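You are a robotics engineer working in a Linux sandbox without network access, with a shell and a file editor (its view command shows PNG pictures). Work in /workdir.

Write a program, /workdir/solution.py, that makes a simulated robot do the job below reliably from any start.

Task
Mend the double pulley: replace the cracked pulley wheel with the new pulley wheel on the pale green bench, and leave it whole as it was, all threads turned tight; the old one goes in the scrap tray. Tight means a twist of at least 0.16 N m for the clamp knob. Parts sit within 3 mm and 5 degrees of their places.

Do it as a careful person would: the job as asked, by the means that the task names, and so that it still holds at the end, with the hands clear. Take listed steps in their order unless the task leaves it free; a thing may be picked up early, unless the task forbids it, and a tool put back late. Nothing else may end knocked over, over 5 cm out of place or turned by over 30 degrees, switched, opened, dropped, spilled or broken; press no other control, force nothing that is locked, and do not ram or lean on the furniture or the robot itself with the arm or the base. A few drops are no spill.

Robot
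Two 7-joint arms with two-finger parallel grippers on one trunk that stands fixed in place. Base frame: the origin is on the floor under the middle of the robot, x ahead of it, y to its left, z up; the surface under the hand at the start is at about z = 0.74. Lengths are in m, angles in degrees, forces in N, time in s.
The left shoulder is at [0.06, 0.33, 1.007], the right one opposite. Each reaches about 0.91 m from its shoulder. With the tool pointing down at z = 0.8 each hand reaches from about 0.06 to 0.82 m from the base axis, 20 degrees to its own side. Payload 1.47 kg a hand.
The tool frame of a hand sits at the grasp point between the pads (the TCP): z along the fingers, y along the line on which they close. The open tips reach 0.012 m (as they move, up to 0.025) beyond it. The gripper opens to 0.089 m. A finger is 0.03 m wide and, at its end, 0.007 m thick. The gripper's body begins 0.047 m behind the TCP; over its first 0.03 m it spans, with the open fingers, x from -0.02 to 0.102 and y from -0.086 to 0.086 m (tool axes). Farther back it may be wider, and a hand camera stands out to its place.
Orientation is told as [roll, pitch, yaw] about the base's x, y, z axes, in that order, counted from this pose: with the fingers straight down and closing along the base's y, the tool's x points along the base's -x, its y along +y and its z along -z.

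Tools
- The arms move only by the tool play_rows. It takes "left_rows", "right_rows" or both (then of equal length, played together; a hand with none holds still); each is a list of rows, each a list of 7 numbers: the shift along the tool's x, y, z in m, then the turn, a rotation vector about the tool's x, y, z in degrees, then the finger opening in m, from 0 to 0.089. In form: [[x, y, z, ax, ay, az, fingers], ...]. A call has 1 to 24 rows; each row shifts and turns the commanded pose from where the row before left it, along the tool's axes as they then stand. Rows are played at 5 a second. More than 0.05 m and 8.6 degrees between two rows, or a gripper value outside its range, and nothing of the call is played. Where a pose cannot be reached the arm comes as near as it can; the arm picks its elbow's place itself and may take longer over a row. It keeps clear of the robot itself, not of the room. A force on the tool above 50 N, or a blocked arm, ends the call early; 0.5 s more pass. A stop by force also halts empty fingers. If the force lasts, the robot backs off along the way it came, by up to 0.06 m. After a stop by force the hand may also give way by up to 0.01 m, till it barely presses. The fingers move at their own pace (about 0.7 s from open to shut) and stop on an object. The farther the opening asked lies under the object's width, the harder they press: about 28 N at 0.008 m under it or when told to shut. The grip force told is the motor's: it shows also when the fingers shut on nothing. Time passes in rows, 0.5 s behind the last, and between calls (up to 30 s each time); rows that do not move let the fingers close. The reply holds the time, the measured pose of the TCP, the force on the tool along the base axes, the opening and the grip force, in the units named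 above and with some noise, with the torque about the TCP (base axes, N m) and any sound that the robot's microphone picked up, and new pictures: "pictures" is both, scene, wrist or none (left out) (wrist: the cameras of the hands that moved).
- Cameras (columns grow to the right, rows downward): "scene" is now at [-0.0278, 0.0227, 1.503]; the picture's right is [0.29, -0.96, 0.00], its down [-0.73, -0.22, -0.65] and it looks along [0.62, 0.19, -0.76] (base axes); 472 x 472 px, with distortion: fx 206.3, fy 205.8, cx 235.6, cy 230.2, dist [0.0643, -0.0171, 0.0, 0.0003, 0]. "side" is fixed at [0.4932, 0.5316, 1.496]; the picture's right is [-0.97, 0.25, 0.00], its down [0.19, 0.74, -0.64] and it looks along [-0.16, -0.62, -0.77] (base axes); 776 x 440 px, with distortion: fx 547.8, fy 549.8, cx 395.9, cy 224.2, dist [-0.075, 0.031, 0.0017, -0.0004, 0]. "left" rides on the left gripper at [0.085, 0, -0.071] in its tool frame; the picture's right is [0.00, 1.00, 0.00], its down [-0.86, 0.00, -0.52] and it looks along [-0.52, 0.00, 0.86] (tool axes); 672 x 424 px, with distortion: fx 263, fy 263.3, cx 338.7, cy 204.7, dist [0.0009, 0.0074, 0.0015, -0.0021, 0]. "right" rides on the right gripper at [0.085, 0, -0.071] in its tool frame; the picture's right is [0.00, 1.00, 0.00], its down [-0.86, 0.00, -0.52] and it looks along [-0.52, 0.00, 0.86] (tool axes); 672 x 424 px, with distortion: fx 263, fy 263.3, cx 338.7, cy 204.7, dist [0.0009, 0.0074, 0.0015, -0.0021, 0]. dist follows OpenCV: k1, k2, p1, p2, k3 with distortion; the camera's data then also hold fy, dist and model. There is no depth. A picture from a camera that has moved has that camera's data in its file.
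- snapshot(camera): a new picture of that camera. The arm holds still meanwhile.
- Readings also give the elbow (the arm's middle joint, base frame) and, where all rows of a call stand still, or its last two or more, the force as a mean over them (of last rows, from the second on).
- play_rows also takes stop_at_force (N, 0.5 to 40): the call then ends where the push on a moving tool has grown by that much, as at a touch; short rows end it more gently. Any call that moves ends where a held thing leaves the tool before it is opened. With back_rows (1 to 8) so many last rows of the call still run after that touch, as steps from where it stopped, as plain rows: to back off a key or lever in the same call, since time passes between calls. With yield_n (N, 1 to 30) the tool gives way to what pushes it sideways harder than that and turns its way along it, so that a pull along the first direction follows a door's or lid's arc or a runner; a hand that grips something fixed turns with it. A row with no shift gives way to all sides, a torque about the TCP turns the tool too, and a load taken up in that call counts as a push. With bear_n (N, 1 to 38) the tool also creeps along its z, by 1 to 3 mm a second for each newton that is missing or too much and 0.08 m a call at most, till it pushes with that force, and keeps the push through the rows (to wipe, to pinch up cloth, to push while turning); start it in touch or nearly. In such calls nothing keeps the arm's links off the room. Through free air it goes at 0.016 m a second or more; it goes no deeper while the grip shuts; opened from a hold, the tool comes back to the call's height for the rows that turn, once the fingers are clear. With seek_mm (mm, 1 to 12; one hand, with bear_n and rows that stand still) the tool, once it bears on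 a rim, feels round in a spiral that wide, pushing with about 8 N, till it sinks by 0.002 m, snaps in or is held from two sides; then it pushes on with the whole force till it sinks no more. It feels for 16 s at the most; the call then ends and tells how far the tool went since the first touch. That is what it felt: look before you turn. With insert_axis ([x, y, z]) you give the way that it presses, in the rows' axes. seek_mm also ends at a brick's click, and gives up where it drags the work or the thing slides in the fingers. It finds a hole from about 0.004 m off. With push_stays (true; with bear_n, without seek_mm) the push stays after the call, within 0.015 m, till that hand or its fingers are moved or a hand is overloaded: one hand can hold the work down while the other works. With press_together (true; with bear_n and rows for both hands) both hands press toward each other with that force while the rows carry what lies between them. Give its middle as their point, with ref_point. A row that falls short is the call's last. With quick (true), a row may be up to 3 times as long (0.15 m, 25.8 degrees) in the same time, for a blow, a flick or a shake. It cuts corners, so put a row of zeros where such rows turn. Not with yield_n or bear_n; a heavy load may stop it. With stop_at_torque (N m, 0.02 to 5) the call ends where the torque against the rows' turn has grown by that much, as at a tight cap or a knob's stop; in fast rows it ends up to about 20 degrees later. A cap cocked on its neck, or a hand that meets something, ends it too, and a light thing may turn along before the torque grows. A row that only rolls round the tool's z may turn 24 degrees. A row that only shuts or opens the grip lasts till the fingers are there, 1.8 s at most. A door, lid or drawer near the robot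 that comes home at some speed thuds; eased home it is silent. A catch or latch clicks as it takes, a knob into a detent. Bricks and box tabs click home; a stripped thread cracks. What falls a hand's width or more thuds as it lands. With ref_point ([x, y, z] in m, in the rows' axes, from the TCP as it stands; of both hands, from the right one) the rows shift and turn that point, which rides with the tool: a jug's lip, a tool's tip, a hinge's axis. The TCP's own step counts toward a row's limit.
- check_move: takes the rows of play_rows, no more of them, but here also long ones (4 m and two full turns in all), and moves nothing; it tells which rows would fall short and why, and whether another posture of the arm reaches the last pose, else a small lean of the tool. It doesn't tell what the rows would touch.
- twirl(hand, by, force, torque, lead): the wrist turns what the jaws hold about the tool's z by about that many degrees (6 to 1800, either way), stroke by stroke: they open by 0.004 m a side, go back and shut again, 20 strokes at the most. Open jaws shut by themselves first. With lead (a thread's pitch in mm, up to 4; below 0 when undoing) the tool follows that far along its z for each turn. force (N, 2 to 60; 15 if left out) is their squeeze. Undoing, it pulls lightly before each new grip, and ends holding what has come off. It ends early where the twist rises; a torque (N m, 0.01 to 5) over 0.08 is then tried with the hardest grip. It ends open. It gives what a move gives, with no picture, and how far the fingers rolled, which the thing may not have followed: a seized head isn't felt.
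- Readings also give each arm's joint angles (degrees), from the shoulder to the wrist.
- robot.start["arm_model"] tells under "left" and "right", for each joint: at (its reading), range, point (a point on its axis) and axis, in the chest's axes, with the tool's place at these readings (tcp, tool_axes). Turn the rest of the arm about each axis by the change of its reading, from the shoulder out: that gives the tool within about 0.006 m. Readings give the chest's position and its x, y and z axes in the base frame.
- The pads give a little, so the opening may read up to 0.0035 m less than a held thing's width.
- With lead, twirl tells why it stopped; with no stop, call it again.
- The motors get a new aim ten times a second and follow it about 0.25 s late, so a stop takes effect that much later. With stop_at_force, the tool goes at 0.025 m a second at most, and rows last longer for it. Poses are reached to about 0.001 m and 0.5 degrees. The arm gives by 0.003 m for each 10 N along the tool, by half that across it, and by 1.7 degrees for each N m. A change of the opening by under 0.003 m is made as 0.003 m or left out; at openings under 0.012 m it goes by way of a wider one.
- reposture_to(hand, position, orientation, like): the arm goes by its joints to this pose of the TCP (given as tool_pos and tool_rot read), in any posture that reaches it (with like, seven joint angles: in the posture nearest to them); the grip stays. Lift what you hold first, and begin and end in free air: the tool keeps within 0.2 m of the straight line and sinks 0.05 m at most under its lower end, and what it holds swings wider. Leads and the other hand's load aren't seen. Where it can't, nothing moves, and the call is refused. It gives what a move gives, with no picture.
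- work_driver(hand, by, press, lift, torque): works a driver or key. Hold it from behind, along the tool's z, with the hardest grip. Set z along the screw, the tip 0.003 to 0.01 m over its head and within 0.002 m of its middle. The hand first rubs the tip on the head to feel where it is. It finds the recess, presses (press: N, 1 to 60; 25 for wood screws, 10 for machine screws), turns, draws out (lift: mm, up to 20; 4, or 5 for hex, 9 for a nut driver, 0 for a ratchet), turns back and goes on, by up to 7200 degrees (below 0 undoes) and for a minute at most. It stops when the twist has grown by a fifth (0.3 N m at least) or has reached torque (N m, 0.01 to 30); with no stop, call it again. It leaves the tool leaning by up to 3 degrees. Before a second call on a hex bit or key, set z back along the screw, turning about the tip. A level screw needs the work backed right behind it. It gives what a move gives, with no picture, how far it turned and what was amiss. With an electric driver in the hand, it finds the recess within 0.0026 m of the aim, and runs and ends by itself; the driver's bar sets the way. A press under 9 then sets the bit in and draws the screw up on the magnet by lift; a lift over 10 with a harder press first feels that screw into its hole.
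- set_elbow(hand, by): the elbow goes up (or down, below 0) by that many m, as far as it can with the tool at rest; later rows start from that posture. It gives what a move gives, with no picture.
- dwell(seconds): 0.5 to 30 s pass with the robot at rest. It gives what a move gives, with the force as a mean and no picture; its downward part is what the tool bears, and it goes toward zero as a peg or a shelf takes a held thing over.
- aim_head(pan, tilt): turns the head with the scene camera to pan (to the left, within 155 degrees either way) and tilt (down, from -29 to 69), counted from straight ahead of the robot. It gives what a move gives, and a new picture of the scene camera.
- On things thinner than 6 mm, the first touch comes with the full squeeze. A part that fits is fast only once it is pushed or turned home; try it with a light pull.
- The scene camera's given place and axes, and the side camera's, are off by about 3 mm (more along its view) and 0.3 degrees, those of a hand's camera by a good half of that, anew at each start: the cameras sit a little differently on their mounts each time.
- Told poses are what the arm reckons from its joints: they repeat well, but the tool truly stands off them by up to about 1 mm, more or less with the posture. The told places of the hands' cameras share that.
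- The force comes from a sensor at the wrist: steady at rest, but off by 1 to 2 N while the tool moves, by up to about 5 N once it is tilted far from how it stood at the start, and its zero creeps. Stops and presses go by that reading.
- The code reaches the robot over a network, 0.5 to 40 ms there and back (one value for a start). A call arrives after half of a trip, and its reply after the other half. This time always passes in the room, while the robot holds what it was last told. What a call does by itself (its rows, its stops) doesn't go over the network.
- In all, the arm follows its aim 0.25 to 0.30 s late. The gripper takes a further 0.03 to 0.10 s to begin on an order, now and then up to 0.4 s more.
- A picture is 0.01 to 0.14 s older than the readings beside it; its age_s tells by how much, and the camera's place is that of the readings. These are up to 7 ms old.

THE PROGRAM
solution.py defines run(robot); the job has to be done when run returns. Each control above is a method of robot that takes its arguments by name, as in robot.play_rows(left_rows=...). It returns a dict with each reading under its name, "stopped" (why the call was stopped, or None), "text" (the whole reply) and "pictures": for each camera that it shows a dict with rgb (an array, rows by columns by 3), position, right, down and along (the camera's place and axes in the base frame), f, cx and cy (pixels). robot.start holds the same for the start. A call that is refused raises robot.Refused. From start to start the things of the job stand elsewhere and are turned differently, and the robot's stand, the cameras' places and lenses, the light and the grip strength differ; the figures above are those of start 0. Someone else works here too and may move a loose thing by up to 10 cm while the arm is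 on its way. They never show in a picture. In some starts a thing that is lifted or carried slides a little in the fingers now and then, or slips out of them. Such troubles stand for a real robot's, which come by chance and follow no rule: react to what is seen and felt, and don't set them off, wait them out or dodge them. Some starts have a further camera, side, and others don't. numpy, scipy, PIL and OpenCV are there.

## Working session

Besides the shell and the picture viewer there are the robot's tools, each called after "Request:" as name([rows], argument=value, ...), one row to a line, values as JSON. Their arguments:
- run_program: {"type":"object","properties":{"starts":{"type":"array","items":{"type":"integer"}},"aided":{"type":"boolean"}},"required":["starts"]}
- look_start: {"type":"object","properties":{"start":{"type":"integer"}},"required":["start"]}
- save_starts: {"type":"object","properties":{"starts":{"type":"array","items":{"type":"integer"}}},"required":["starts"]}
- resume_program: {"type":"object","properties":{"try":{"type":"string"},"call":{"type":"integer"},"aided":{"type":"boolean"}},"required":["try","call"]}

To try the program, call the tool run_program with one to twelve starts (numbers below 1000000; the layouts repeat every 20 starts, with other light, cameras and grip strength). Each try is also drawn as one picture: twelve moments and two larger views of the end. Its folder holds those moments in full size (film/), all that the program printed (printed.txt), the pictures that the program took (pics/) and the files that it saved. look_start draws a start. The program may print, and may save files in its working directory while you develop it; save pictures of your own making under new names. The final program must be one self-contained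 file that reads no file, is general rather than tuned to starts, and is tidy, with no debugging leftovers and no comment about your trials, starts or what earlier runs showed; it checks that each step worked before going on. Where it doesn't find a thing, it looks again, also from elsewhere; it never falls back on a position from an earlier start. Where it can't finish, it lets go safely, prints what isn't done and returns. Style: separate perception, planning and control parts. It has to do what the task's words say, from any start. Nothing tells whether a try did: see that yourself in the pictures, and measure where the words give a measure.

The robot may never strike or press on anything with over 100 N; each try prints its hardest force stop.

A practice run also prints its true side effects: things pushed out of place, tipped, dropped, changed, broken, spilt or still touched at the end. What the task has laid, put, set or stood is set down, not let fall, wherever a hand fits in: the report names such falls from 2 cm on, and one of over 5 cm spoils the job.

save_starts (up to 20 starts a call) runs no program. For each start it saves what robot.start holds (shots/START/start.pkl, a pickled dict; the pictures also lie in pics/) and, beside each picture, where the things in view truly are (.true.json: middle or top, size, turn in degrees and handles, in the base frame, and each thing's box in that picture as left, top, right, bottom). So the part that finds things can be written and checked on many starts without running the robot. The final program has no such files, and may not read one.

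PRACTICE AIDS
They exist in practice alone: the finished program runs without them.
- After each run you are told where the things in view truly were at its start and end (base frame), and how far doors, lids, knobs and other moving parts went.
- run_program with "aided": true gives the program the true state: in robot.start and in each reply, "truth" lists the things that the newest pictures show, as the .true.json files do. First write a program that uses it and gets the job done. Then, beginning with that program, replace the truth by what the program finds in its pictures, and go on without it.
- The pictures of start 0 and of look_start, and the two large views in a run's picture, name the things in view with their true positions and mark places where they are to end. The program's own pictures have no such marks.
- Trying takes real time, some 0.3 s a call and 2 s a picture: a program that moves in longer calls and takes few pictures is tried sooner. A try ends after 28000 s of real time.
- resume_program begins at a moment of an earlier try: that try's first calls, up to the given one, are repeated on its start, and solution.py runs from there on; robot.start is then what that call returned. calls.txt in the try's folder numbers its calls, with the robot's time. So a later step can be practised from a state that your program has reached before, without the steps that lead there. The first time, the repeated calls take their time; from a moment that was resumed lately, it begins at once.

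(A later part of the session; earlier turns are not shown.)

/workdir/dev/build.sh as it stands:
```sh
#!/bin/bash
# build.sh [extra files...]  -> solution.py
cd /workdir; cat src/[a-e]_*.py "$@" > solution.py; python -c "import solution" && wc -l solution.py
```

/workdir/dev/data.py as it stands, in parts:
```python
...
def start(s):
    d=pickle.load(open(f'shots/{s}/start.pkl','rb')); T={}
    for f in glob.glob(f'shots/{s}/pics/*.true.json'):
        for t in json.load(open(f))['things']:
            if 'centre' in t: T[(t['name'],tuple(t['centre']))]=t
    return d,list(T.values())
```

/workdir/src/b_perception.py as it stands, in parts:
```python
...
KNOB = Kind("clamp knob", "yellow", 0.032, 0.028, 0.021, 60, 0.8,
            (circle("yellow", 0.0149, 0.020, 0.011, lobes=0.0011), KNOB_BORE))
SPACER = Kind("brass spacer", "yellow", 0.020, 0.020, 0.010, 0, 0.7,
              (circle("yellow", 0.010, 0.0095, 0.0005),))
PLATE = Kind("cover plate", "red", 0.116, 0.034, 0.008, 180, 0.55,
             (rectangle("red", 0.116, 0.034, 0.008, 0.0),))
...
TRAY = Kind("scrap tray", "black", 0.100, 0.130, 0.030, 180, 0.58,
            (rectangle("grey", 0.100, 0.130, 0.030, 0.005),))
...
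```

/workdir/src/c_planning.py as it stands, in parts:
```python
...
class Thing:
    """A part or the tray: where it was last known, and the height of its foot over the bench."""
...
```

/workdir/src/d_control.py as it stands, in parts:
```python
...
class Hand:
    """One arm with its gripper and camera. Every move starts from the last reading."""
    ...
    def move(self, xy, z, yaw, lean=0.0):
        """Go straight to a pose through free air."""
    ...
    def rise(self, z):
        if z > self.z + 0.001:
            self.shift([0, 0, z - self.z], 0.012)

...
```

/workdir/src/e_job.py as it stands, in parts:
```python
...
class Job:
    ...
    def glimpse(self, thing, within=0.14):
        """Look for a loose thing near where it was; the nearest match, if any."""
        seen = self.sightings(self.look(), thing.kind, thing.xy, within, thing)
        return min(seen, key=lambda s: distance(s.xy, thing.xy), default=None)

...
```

Request:
run_program(starts=[90,91,92,93,94,95,96,97,98,99])

```text
start 90: the program ran to its end; ended at 825 s after 516 calls; force stops 0; side effects: none; picture: runs/035_start90/film.png
truly, at the start (base frame, m): cover plate middle [0.52, 0.13, 0.802], turned -90.0 degrees; pulley wheel middle [0.52, 0.17, 0.779], turned -90.0 degrees; pulley wheel middle [0.545, 0.306, 0.749], turned -99.0 degrees; clamp knob middle [0.52, 0.17, 0.817], turned -90.0 degrees; clamp knob middle [0.52, 0.09, 0.817], turned -90.0 degrees; cracked pulley wheel middle [0.52, 0.09, 0.779], turned -90.0 degrees; scrap tray top [0.455, -0.047, 0.744], turned -120.0 degrees; scrap tray middle [0.455, -0.047, 0.755], turned -120.0 degrees; ribbed roller middle [0.402, -0.225, 0.768], turned -90.0 degrees; ribbed roller middle [0.48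, -0.225, 0.768], turned -90.0 degrees; knobbly roller middle [0.402, -0.295, 0.768], turned -90.0 degrees; smooth roller middle [0.558, -0.225, 0.768], turned -90.0 degrees; knobbly roller middle [0.48, -0.295, 0.768], turned -90.0 degrees; ribbed roller middle [0.558, -0.295, 0.768], turned -90.0 degrees; ribbed roller middle [0.402, -0.365, 0.768], turned -90.0 degrees; knobbly roller middle [0.48, -0.365, 0.768], turned -90.0 degrees
truly, at the end (base frame, m): cover plate middle [0.52, 0.13, 0.802], turned -90.0 degrees; pulley wheel middle [0.52, 0.17, 0.779], turned -90.0 degrees; pulley wheel middle [0.52, 0.09, 0.779], turned -99.0 degrees; clamp knob middle [0.52, 0.17, 0.817], turned 97.0 degrees; clamp knob middle [0.52, 0.09, 0.817], turned 97.0 degrees; cracked pulley wheel middle [0.456, -0.046, 0.753], turned -120.0 degrees; scrap tray top [0.455, -0.047, 0.744], turned -120.0 degrees; ribbed roller middle [0.402, -0.365, 0.768], turned -90.0 degrees; knobbly roller middle [0.402, -0.295, 0.768], turned -90.0 degrees; keeper rail middle [0.32, -0.53, 0.747], turned -92.0 degrees; knobbly roller middle [0.48, -0.365, 0.768], turned -90.0 degrees; keeper rail middle [0.372, -0.53, 0.747], turned -88.0 degrees; knobbly roller middle [0.48, -0.295, 0.768], turned -90.0 degrees; ribbed roller middle [0.402, -0.225, 0.768], turned -90.0 degrees; roller frame middle [0.515, -0.53, 0.766], turned -90.0 degrees; knobbly roller middle [0.558, -0.365, 0.768], turned -90.0 degrees
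A clamp knob bears 0.25 N m, 0.2 mm from its seat.
A clamp knob bears 0.23 N m, 0.0 mm from its seat.
The pulley is mended.

start 91: the program ran to its end; ended at 413 s after 265 calls; force stops 0; side effects: none; picture: runs/035_start91/film.png
truly, at the start (base frame, m): cover plate middle [0.52, -0.02, 0.802], turned -90.0 degrees; pulley wheel middle [0.52, 0.02, 0.779], turned -90.0 degrees; pulley wheel middle [0.359, -0.071, 0.749], turned -177.0 degrees; clamp knob middle [0.52, 0.02, 0.817], turned -90.0 degrees; clamp knob middle [0.52, -0.06, 0.817], turned -90.0 degrees; cracked pulley wheel middle [0.52, -0.06, 0.779], turned -90.0 degrees; scrap tray top [0.426, -0.248, 0.744], turned -87.0 degrees; scrap tray middle [0.426, -0.248, 0.755], turned -87.0 degrees; ribbed roller middle [0.402, -0.375, 0.768], turned -90.0 degrees; ribbed roller middle [0.48, -0.375, 0.768], turned -90.0 degrees; smooth roller middle [0.558, -0.375, 0.768], turned -90.0 degrees; leaflet middle [0.721, 0.006, 0.873], turned -88.0 degrees; knobbly roller middle [0.402, -0.445, 0.768], turned -90.0 degrees; knobbly roller middle [0.48, -0.445, 0.768], turned -90.0 degrees; ribbed roller middle [0.558, -0.445, 0.768], turned -90.0 degrees; ribbed roller middle [0.402, -0.515, 0.768], turned -90.0 degrees
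truly, at the end (base frame, m): cover plate middle [0.336, 0.05, 0.744], turned -90.0 degrees; pulley wheel middle [0.52, 0.02, 0.779], turned -90.0 degrees; brass spacer middle [0.52, 0.02, 0.793], turned -90.0 degrees; pulley wheel middle [0.52, -0.06, 0.779], turned -177.0 degrees; clamp knob middle [0.52, 0.157, 0.75], turned 90.0 degrees; clamp knob middle [0.415, 0.082, 0.75], turned 90.0 degrees; cracked pulley wheel middle [0.427, -0.247, 0.753], turned -87.0 degrees; scrap tray top [0.426, -0.248, 0.744], turned -87.0 degrees; knobbly roller middle [0.402, -0.445, 0.768], turned -90.0 degrees; ribbed roller middle [0.402, -0.375, 0.768], turned -90.0 degrees; ribbed roller middle [0.402, -0.515, 0.768], turned -90.0 degrees; knobbly roller middle [0.48, -0.445, 0.768], turned -90.0 degrees; ribbed roller middle [0.48, -0.375, 0.768], turned -90.0 degrees; knobbly roller middle [0.48, -0.515, 0.768], turned -90.0 degrees; scrap tray middle [0.426, -0.248, 0.755], turned -87.0 degrees; ribbed roller middle [0.558, -0.445, 0.768], turned -90.0 degrees
Stopped: neither arm reaches [ 0.77 -0.03]. Not done: put back the spacer and the plate; screw both knobs tight.

start 92: the program ran to its end; ended at 822 s after 500 calls; force stops 0; side effects: none; picture: runs/035_start92/film.png
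truly, at the start (base frame, m): cover plate middle [0.52, 0.18, 0.802], turned -90.0 degrees; pulley wheel middle [0.52, 0.22, 0.779], turned -90.0 degrees; pulley wheel middle [0.39, 0.312, 0.749], turned -70.0 degrees; clamp knob middle [0.52, 0.22, 0.817], turned -90.0 degrees; clamp knob middle [0.52, 0.14, 0.817], turned -90.0 degrees; cracked pulley wheel middle [0.52, 0.14, 0.779], turned -90.0 degrees; scrap tray top [0.399, 0.016, 0.744], turned -104.0 degrees; ribbed roller middle [0.402, -0.175, 0.768], turned -90.0 degrees; scrap tray middle [0.399, 0.016, 0.755], turned -104.0 degrees; ribbed roller middle [0.48, -0.175, 0.768], turned -90.0 degrees; knobbly roller middle [0.402, -0.245, 0.768], turned -90.0 degrees; knobbly roller middle [0.48, -0.245, 0.768], turned -90.0 degrees; smooth roller middle [0.558, -0.175, 0.768], turned -90.0 degrees; ribbed roller middle [0.558, -0.245, 0.768], turned -90.0 degrees; ribbed roller middle [0.402, -0.315, 0.768], turned -90.0 degrees; knobbly roller middle [0.48, -0.315, 0.768], turned -90.0 degrees
truly, at the end (base frame, m): cover plate middle [0.52, 0.18, 0.802], turned -90.0 degrees; pulley wheel middle [0.52, 0.22, 0.779], turned -90.0 degrees; pulley wheel middle [0.52, 0.141, 0.779], turned -74.0 degrees; clamp knob middle [0.52, 0.22, 0.817], turned 101.0 degrees; clamp knob middle [0.52, 0.14, 0.817], turned 160.0 degrees; cracked pulley wheel middle [0.399, 0.018, 0.753], turned -104.0 degrees; scrap tray top [0.399, 0.016, 0.744], turned -104.0 degrees; keeper rail middle [0.32, -0.48, 0.747], turned -92.0 degrees; ribbed roller middle [0.402, -0.315, 0.768], turned -90.0 degrees; keeper rail middle [0.372, -0.48, 0.747], turned -88.0 degrees; knobbly roller middle [0.48, -0.315, 0.768], turned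 -90.0 degrees; knobbly roller middle [0.402, -0.245, 0.768], turned -90.0 degrees; roller frame middle [0.515, -0.48, 0.766], turned -90.0 degrees; knobbly roller middle [0.48, -0.245, 0.768], turned -90.0 degrees; knobbly roller middle [0.558, -0.315, 0.768], turned -90.0 degrees; ribbed roller middle [0.402, -0.175, 0.768], turned -90.0 degrees
truly, parts that move: light switch rocker turns from -7 (shut) to 7 (open) degrees: 7 at the start, 7 to 7 on the way, 7 at the end; door lever turns from 0 (shut) to 40 (open) degrees: -0 at the start, -0 to -0 on the way, -0 at the end
A clamp knob bears 0.22 N m, 0.2 mm from its seat.
A clamp knob bears 0.23 N m, 0.1 mm from its seat.
The pulley is mended.

start 93: the program ran to its end; ended at 796 s after 479 calls; force stops 0; side effects: none; picture: runs/035_start93/film.png
truly, at the start (base frame, m): cover plate middle [0.52, 0.03, 0.802], turned -90.0 degrees; pulley wheel middle [0.52, 0.07, 0.779], turned -90.0 degrees; pulley wheel middle [0.449, 0.224, 0.749], turned 82.0 degrees; clamp knob middle [0.52, 0.07, 0.817], turned -90.0 degrees; clamp knob middle [0.52, -0.01, 0.817], turned -90.0 degrees; cracked pulley wheel middle [0.52, -0.01, 0.779], turned -90.0 degrees; scrap tray top [0.391, -0.097, 0.744], turned -77.0 degrees; ribbed roller middle [0.402, -0.325, 0.768], turned -90.0 degrees; scrap tray middle [0.391, -0.097, 0.755], turned -77.0 degrees; ribbed roller middle [0.48, -0.325, 0.768], turned -90.0 degrees; smooth roller middle [0.558, -0.325, 0.768], turned -90.0 degrees; knobbly roller middle [0.402, -0.395, 0.768], turned -90.0 degrees; knobbly roller middle [0.48, -0.395, 0.768], turned -90.0 degrees; ribbed roller middle [0.558, -0.395, 0.768], turned -90.0 degrees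; ribbed roller middle [0.402, -0.465, 0.768], turned -90.0 degrees; knobbly roller middle [0.48, -0.465, 0.768], turned -90.0 degrees
truly, at the end (base frame, m): cover plate middle [0.521, 0.03, 0.802], turned -90.0 degrees; pulley wheel middle [0.52, 0.07, 0.779], turned -90.0 degrees; pulley wheel middle [0.52, -0.01, 0.779], turned 82.0 degrees; clamp knob middle [0.52, 0.07, 0.817], turned 99.0 degrees; clamp knob middle [0.52, -0.01, 0.817], turned 102.0 degrees; cracked pulley wheel middle [0.392, -0.096, 0.753], turned -78.0 degrees; scrap tray top [0.391, -0.097, 0.744], turned -77.0 degrees; knobbly roller middle [0.402, -0.395, 0.768], turned -90.0 degrees; ribbed roller middle [0.402, -0.465, 0.768], turned -90.0 degrees; ribbed roller middle [0.402, -0.325, 0.768], turned -90.0 degrees; knobbly roller middle [0.48, -0.395, 0.768], turned -90.0 degrees; knobbly roller middle [0.48, -0.465, 0.768], turned -90.0 degrees; ribbed roller middle [0.48, -0.325, 0.768], turned -90.0 degrees; ribbed roller middle [0.558, -0.395, 0.768], turned -90.0 degrees; knobbly roller middle [0.558, -0.465, 0.768], turned -90.0 degrees; keeper rail middle [0.32, -0.63, 0.747], turned -92.0 degrees
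A clamp knob bears 0.22 N m, 0.1 mm from its seat.
A clamp knob bears 0.24 N m, 0.2 mm from its seat.
The pulley is mended.

start 94: the program ran to its end; ended at 823 s after 509 calls; force stops 0; side effects: none; picture: runs/035_start94/film.png
truly, at the start (base frame, m): cover plate middle [0.47, 0.08, 0.802], turned -90.0 degrees; pulley wheel middle [0.47, 0.12, 0.779], turned -90.0 degrees; pulley wheel middle [0.361, 0.267, 0.749], turned 62.0 degrees; clamp knob middle [0.47, 0.12, 0.817], turned -90.0 degrees; clamp knob middle [0.47, 0.04, 0.817], turned -90.0 degrees; cracked pulley wheel middle [0.47, 0.04, 0.779], turned -90.0 degrees; scrap tray top [0.338, -0.115, 0.744], turned -81.0 degrees; ribbed roller middle [0.43, -0.275, 0.768], turned -90.0 degrees; smooth roller middle [0.508, -0.275, 0.768], turned -90.0 degrees; scrap tray middle [0.338, -0.115, 0.755], turned -81.0 degrees; ribbed roller middle [0.352, -0.275, 0.768], turned -90.0 degrees; leaflet middle [0.658, 0.033, 0.873], turned -93.0 degrees; knobbly roller middle [0.43, -0.345, 0.768], turned -90.0 degrees; light switch rocker middle [0.783, 0.1, 1.143], turned to 7.0 degrees (shut -7.0, open 7.0); ribbed roller middle [0.508, -0.345, 0.768], turned -90.0 degrees; knobbly roller middle [0.352, -0.345, 0.768], turned -90.0 degrees
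truly, at the end (base frame, m): cover plate middle [0.47, 0.08, 0.802], turned -90.0 degrees; pulley wheel middle [0.47, 0.12, 0.779], turned -90.0 degrees; pulley wheel middle [0.47, 0.04, 0.779], turned 62.0 degrees; clamp knob middle [0.47, 0.12, 0.817], turned 99.0 degrees; clamp knob middle [0.47, 0.04, 0.817], turned 38.0 degrees; cracked pulley wheel middle [0.338, -0.115, 0.753], turned -82.0 degrees; scrap tray top [0.338, -0.115, 0.744], turned -81.0 degrees; ribbed roller middle [0.352, -0.415, 0.768], turned -90.0 degrees; knobbly roller middle [0.352, -0.345, 0.768], turned -90.0 degrees; knobbly roller middle [0.43, -0.415, 0.768], turned -90.0 degrees; knobbly roller middle [0.43, -0.345, 0.768], turned -90.0 degrees; ribbed roller middle [0.352, -0.275, 0.768], turned -90.0 degrees; ribbed roller middle [0.43, -0.275, 0.768], turned -90.0 degrees; knobbly roller middle [0.508, -0.415, 0.768], turned -90.0 degrees; ribbed roller middle [0.508, -0.345, 0.768], turned -90.0 degrees; keeper rail middle [0.322, -0.58, 0.747], turned -88.0 degrees
truly, parts that move: light switch rocker turns from -7 (shut) to 7 (open) degrees: 7 at the start, 7 to 7 on the way, 7 at the end
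A clamp knob bears 0.24 N m, 0.1 mm from its seat.
A clamp knob bears 0.24 N m, 0.2 mm from its seat.
The pulley is mended.

start 95: the program ran to its end; ended at 869 s after 533 calls; force stops 0; side effects: none; picture: runs/035_start95/film.png
truly, at the start (base frame, m): cover plate middle [0.52, 0.13, 0.802], turned -90.0 degrees; pulley wheel middle [0.52, 0.17, 0.779], turned -90.0 degrees; pulley wheel middle [0.342, 0.281, 0.749], turned 86.0 degrees; clamp knob middle [0.52, 0.17, 0.817], turned -90.0 degrees; clamp knob middle [0.52, 0.09, 0.817], turned -90.0 degrees; cracked pulley wheel middle [0.52, 0.09, 0.779], turned -90.0 degrees; scrap tray top [0.393, -0.024, 0.744], turned -87.0 degrees; ribbed roller middle [0.48, -0.225, 0.768], turned -90.0 degrees; ribbed roller middle [0.402, -0.225, 0.768], turned -90.0 degrees; smooth roller middle [0.558, -0.225, 0.768], turned -90.0 degrees; scrap tray middle [0.393, -0.024, 0.755], turned -87.0 degrees; knobbly roller middle [0.48, -0.295, 0.768], turned -90.0 degrees; knobbly roller middle [0.402, -0.295, 0.768], turned -90.0 degrees; ribbed roller middle [0.558, -0.295, 0.768], turned -90.0 degrees; leaflet middle [0.709, 0.146, 0.873], turned -85.0 degrees; knobbly roller middle [0.48, -0.365, 0.768], turned -90.0 degrees
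truly, at the end (base frame, m): cover plate middle [0.52, 0.13, 0.802], turned -90.0 degrees; pulley wheel middle [0.52, 0.17, 0.779], turned -90.0 degrees; pulley wheel middle [0.52, 0.091, 0.779], turned 56.0 degrees; clamp knob middle [0.52, 0.17, 0.817], turned 100.0 degrees; clamp knob middle [0.52, 0.09, 0.817], turned 102.0 degrees; cracked pulley wheel middle [0.393, -0.023, 0.753], turned -88.0 degrees; scrap tray top [0.393, -0.024, 0.744], turned -87.0 degrees; ribbed roller middle [0.402, -0.365, 0.768], turned -90.0 degrees; knobbly roller middle [0.402, -0.295, 0.768], turned -90.0 degrees; keeper rail middle [0.32, -0.53, 0.747], turned -92.0 degrees; keeper rail middle [0.372, -0.53, 0.747], turned -88.0 degrees; knobbly roller middle [0.48, -0.365, 0.768], turned -90.0 degrees; knobbly roller middle [0.48, -0.295, 0.768], turned -90.0 degrees; ribbed roller middle [0.402, -0.225, 0.768], turned -90.0 degrees; roller frame middle [0.515, -0.53, 0.766], turned -90.0 degrees; knobbly roller middle [0.558, -0.365, 0.768], turned -90.0 degrees
The brass spacer slipped out of the fingers.
A clamp knob bears 0.22 N m, 0.1 mm from its seat.
A clamp knob bears 0.23 N m, 0.0 mm from its seat.
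The pulley is mended.

start 96: the program ran to its end; ended at 824 s after 496 calls; force stops 0; side effects: none; picture: runs/035_start96/film.png
truly, at the start (base frame, m): cover plate middle [0.57, 0.03, 0.802], turned -90.0 degrees; pulley wheel middle [0.57, 0.07, 0.779], turned -90.0 degrees; pulley wheel middle [0.491, 0.203, 0.749], turned 174.0 degrees; clamp knob middle [0.57, 0.07, 0.817], turned -90.0 degrees; clamp knob middle [0.57, -0.01, 0.817], turned -90.0 degrees; cracked pulley wheel middle [0.57, -0.01, 0.779], turned -90.0 degrees; scrap tray top [0.52, -0.197, 0.744], turned -76.0 degrees; scrap tray middle [0.52, -0.197, 0.755], turned -76.0 degrees; ribbed roller middle [0.452, -0.325, 0.768], turned -90.0 degrees; ribbed roller middle [0.53, -0.325, 0.768], turned -90.0 degrees; knobbly roller middle [0.452, -0.395, 0.768], turned -90.0 degrees; smooth roller middle [0.608, -0.325, 0.768], turned -90.0 degrees; knobbly roller middle [0.53, -0.395, 0.768], turned -90.0 degrees; ribbed roller middle [0.608, -0.395, 0.768], turned -90.0 degrees; ribbed roller middle [0.452, -0.465, 0.768], turned -90.0 degrees; knobbly roller middle [0.53, -0.465, 0.768], turned -90.0 degrees
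truly, at the end (base frame, m): cover plate middle [0.571, 0.03, 0.802], turned -90.0 degrees; pulley wheel middle [0.57, 0.07, 0.779], turned -90.0 degrees; pulley wheel middle [0.57, -0.009, 0.779], turned 174.0 degrees; clamp knob middle [0.57, 0.07, 0.817], turned 37.0 degrees; clamp knob middle [0.57, -0.01, 0.817], turned 102.0 degrees; cracked pulley wheel middle [0.519, -0.196, 0.753], turned -75.0 degrees; scrap tray top [0.521, -0.197, 0.744], turned -76.0 degrees; knobbly roller middle [0.452, -0.395, 0.768], turned -90.0 degrees; ribbed roller middle [0.452, -0.465, 0.768], turned -90.0 degrees; ribbed roller middle [0.452, -0.325, 0.768], turned -90.0 degrees; knobbly roller middle [0.53, -0.395, 0.768], turned -90.0 degrees; knobbly roller middle [0.53, -0.465, 0.768], turned -90.0 degrees; ribbed roller middle [0.53, -0.325, 0.768], turned -90.0 degrees; keeper rail middle [0.37, -0.63, 0.747], turned -92.0 degrees; keeper rail middle [0.422, -0.63, 0.747], turned -88.0 degrees; ribbed roller middle [0.608, -0.395, 0.768], turned -90.0 degrees
truly, parts that move: light switch rocker turns from -7 (shut) to 7 (open) degrees: 7 at the start, 7 to 7 on the way, 7 at the end
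A clamp knob bears 0.25 N m, 0.1 mm from its seat.
A clamp knob bears 0.24 N m, 0.0 mm from its seat.
The pulley is mended.

start 97: the program ran to its end; ended at 825 s after 512 calls; force stops 0; side effects: none; picture: runs/035_start97/film.png
truly, at the start (base frame, m): cover plate middle [0.47, 0.08, 0.802], turned -90.0 degrees; pulley wheel middle [0.47, 0.12, 0.779], turned -90.0 degrees; pulley wheel middle [0.481, 0.262, 0.749], turned 55.0 degrees; clamp knob middle [0.47, 0.12, 0.817], turned -90.0 degrees; clamp knob middle [0.47, 0.04, 0.817], turned -90.0 degrees; cracked pulley wheel middle [0.47, 0.04, 0.779], turned -90.0 degrees; scrap tray top [0.346, 0.192, 0.744], turned 22.0 degrees; scrap tray middle [0.346, 0.192, 0.755], turned 22.0 degrees; ribbed roller middle [0.352, -0.275, 0.768], turned -90.0 degrees; ribbed roller middle [0.43, -0.275, 0.768], turned -90.0 degrees; leaflet middle [0.673, -0.012, 0.873], turned -84.0 degrees; smooth roller middle [0.508, -0.275, 0.768], turned -90.0 degrees; knobbly roller middle [0.352, -0.345, 0.768], turned -90.0 degrees; knobbly roller middle [0.43, -0.345, 0.768], turned -90.0 degrees; ribbed roller middle [0.508, -0.345, 0.768], turned -90.0 degrees; light switch rocker middle [0.784, 0.1, 1.143], turned to 7.0 degrees (shut -7.0, open 7.0)
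truly, at the end (base frame, m): cover plate middle [0.471, 0.079, 0.802], turned -90.0 degrees; pulley wheel middle [0.47, 0.12, 0.779], turned -90.0 degrees; pulley wheel middle [0.47, 0.04, 0.779], turned 55.0 degrees; clamp knob middle [0.47, 0.12, 0.817], turned 99.0 degrees; clamp knob middle [0.47, 0.04, 0.817], turned 38.0 degrees; cracked pulley wheel middle [0.348, 0.193, 0.753], turned -158.0 degrees; scrap tray top [0.346, 0.192, 0.744], turned 22.0 degrees; ribbed roller middle [0.352, -0.415, 0.768], turned -90.0 degrees; knobbly roller middle [0.352, -0.345, 0.768], turned -90.0 degrees; knobbly roller middle [0.43, -0.415, 0.768], turned -90.0 degrees; knobbly roller middle [0.43, -0.345, 0.768], turned -90.0 degrees; ribbed roller middle [0.352, -0.275, 0.768], turned -90.0 degrees; ribbed roller middle [0.43, -0.275, 0.768], turned -90.0 degrees; knobbly roller middle [0.508, -0.415, 0.768], turned -90.0 degrees; scrap tray middle [0.346, 0.192, 0.755], turned 22.0 degrees; ribbed roller middle [0.508, -0.345, 0.768], turned -90.0 degrees
truly, parts that move: light switch rocker turns from -7 (shut) to 7 (open) degrees: 7 at the start, 7 to 7 on the way, 7 at the end
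A clamp knob bears 0.24 N m, 0.1 mm from its seat.
A clamp knob bears 0.25 N m, 0.0 mm from its seat.
The pulley is mended.

start 98: the program ran to its end; ended at 820 s after 496 calls; force stops 0; side effects: none; picture: runs/035_start98/film.png
truly, at the start (base frame, m): cover plate middle [0.47, 0.08, 0.802], turned -90.0 degrees; pulley wheel middle [0.47, 0.12, 0.779], turned -90.0 degrees; pulley wheel middle [0.475, 0.262, 0.749], turned 130.0 degrees; clamp knob middle [0.47, 0.12, 0.817], turned -90.0 degrees; clamp knob middle [0.47, 0.04, 0.817], turned -90.0 degrees; cracked pulley wheel middle [0.47, 0.04, 0.779], turned -90.0 degrees; scrap tray top [0.349, -0.113, 0.744], turned -81.0 degrees; ribbed roller middle [0.43, -0.275, 0.768], turned -90.0 degrees; smooth roller middle [0.508, -0.275, 0.768], turned -90.0 degrees; ribbed roller middle [0.352, -0.275, 0.768], turned -90.0 degrees; scrap tray middle [0.349, -0.113, 0.755], turned -81.0 degrees; knobbly roller middle [0.43, -0.345, 0.768], turned -90.0 degrees; ribbed roller middle [0.508, -0.345, 0.768], turned -90.0 degrees; knobbly roller middle [0.352, -0.345, 0.768], turned -90.0 degrees; knobbly roller middle [0.43, -0.415, 0.768], turned -90.0 degrees; knobbly roller middle [0.508, -0.415, 0.768], turned -90.0 degrees
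truly, at the end (base frame, m): cover plate middle [0.47, 0.08, 0.802], turned -90.0 degrees; pulley wheel middle [0.47, 0.12, 0.779], turned -90.0 degrees; pulley wheel middle [0.47, 0.041, 0.779], turned 130.0 degrees; clamp knob middle [0.47, 0.12, 0.817], turned 98.0 degrees; clamp knob middle [0.47, 0.04, 0.817], turned 100.0 degrees; cracked pulley wheel middle [0.348, -0.112, 0.753], turned -81.0 degrees; scrap tray top [0.349, -0.113, 0.744], turned -81.0 degrees; ribbed roller middle [0.352, -0.415, 0.768], turned -90.0 degrees; knobbly roller middle [0.352, -0.345, 0.768], turned -90.0 degrees; knobbly roller middle [0.43, -0.415, 0.768], turned -90.0 degrees; knobbly roller middle [0.43, -0.345, 0.768], turned -90.0 degrees; ribbed roller middle [0.352, -0.275, 0.768], turned -90.0 degrees; ribbed roller middle [0.43, -0.275, 0.768], turned -90.0 degrees; knobbly roller middle [0.508, -0.415, 0.768], turned -90.0 degrees; keeper rail middle [0.322, -0.58, 0.747], turned -88.0 degrees; ribbed roller middle [0.508, -0.345, 0.768], turned -90.0 degrees
A clamp knob bears 0.24 N m, 0.0 mm from its seat.
A clamp knob bears 0.25 N m, 0.1 mm from its seat.
The pulley is mended.

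start 99: the program ran to its end; ended at 838 s after 501 calls; force stops 0; side effects: none; picture: runs/035_start99/film.png
truly, at the start (base frame, m): cover plate middle [0.47, 0.13, 0.802], turned -90.0 degrees; pulley wheel middle [0.47, 0.17, 0.779], turned -90.0 degrees; pulley wheel middle [0.365, 0.176, 0.749], turned -121.0 degrees; clamp knob middle [0.47, 0.17, 0.817], turned -90.0 degrees; clamp knob middle [0.47, 0.09, 0.817], turned -90.0 degrees; cracked pulley wheel middle [0.47, 0.09, 0.779], turned -90.0 degrees; scrap tray top [0.317, -0.062, 0.744], turned -93.0 degrees; leaflet middle [0.664, 0.027, 0.873], turned -89.0 degrees; ribbed roller middle [0.43, -0.225, 0.768], turned -90.0 degrees; scrap tray middle [0.317, -0.062, 0.755], turned -93.0 degrees; smooth roller middle [0.508, -0.225, 0.768], turned -90.0 degrees; ribbed roller middle [0.352, -0.225, 0.768], turned -90.0 degrees; knobbly roller middle [0.43, -0.295, 0.768], turned -90.0 degrees; ribbed roller middle [0.508, -0.295, 0.768], turned -90.0 degrees; knobbly roller middle [0.352, -0.295, 0.768], turned -90.0 degrees; light switch rocker middle [0.784, 0.15, 1.143], turned to 7.0 degrees (shut -7.0, open 7.0)
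truly, at the end (base frame, m): cover plate middle [0.47, 0.13, 0.802], turned -90.0 degrees; pulley wheel middle [0.47, 0.17, 0.779], turned -90.0 degrees; pulley wheel middle [0.47, 0.09, 0.779], turned -80.0 degrees; clamp knob middle [0.47, 0.17, 0.817], turned 99.0 degrees; clamp knob middle [0.47, 0.09, 0.817], turned 100.0 degrees; cracked pulley wheel middle [0.317, -0.061, 0.753], turned -93.0 degrees; scrap tray top [0.317, -0.062, 0.744], turned -93.0 degrees; ribbed roller middle [0.352, -0.365, 0.768], turned -90.0 degrees; knobbly roller middle [0.43, -0.365, 0.768], turned -90.0 degrees; knobbly roller middle [0.352, -0.295, 0.768], turned -90.0 degrees; keeper rail middle [0.322, -0.53, 0.747], turned -88.0 degrees; knobbly roller middle [0.43, -0.295, 0.768], turned -90.0 degrees; keeper rail middle [0.27, -0.53, 0.747], turned -92.0 degrees; roller frame middle [0.465, -0.53, 0.766], turned -90.0 degrees; knobbly roller middle [0.508, -0.365, 0.768], turned -90.0 degrees; ribbed roller middle [0.352, -0.225, 0.768], turned -90.0 degrees
truly, parts that move: light switch rocker turns from -7 (shut) to 7 (open) degrees: 7 at the start, 7 to 7 on the way, 7 at the end
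A clamp knob bears 0.23 N m, 0.0 mm from its seat.
A clamp knob bears 0.24 N m, 0.0 mm from its seat.
The pulley is mended.
```

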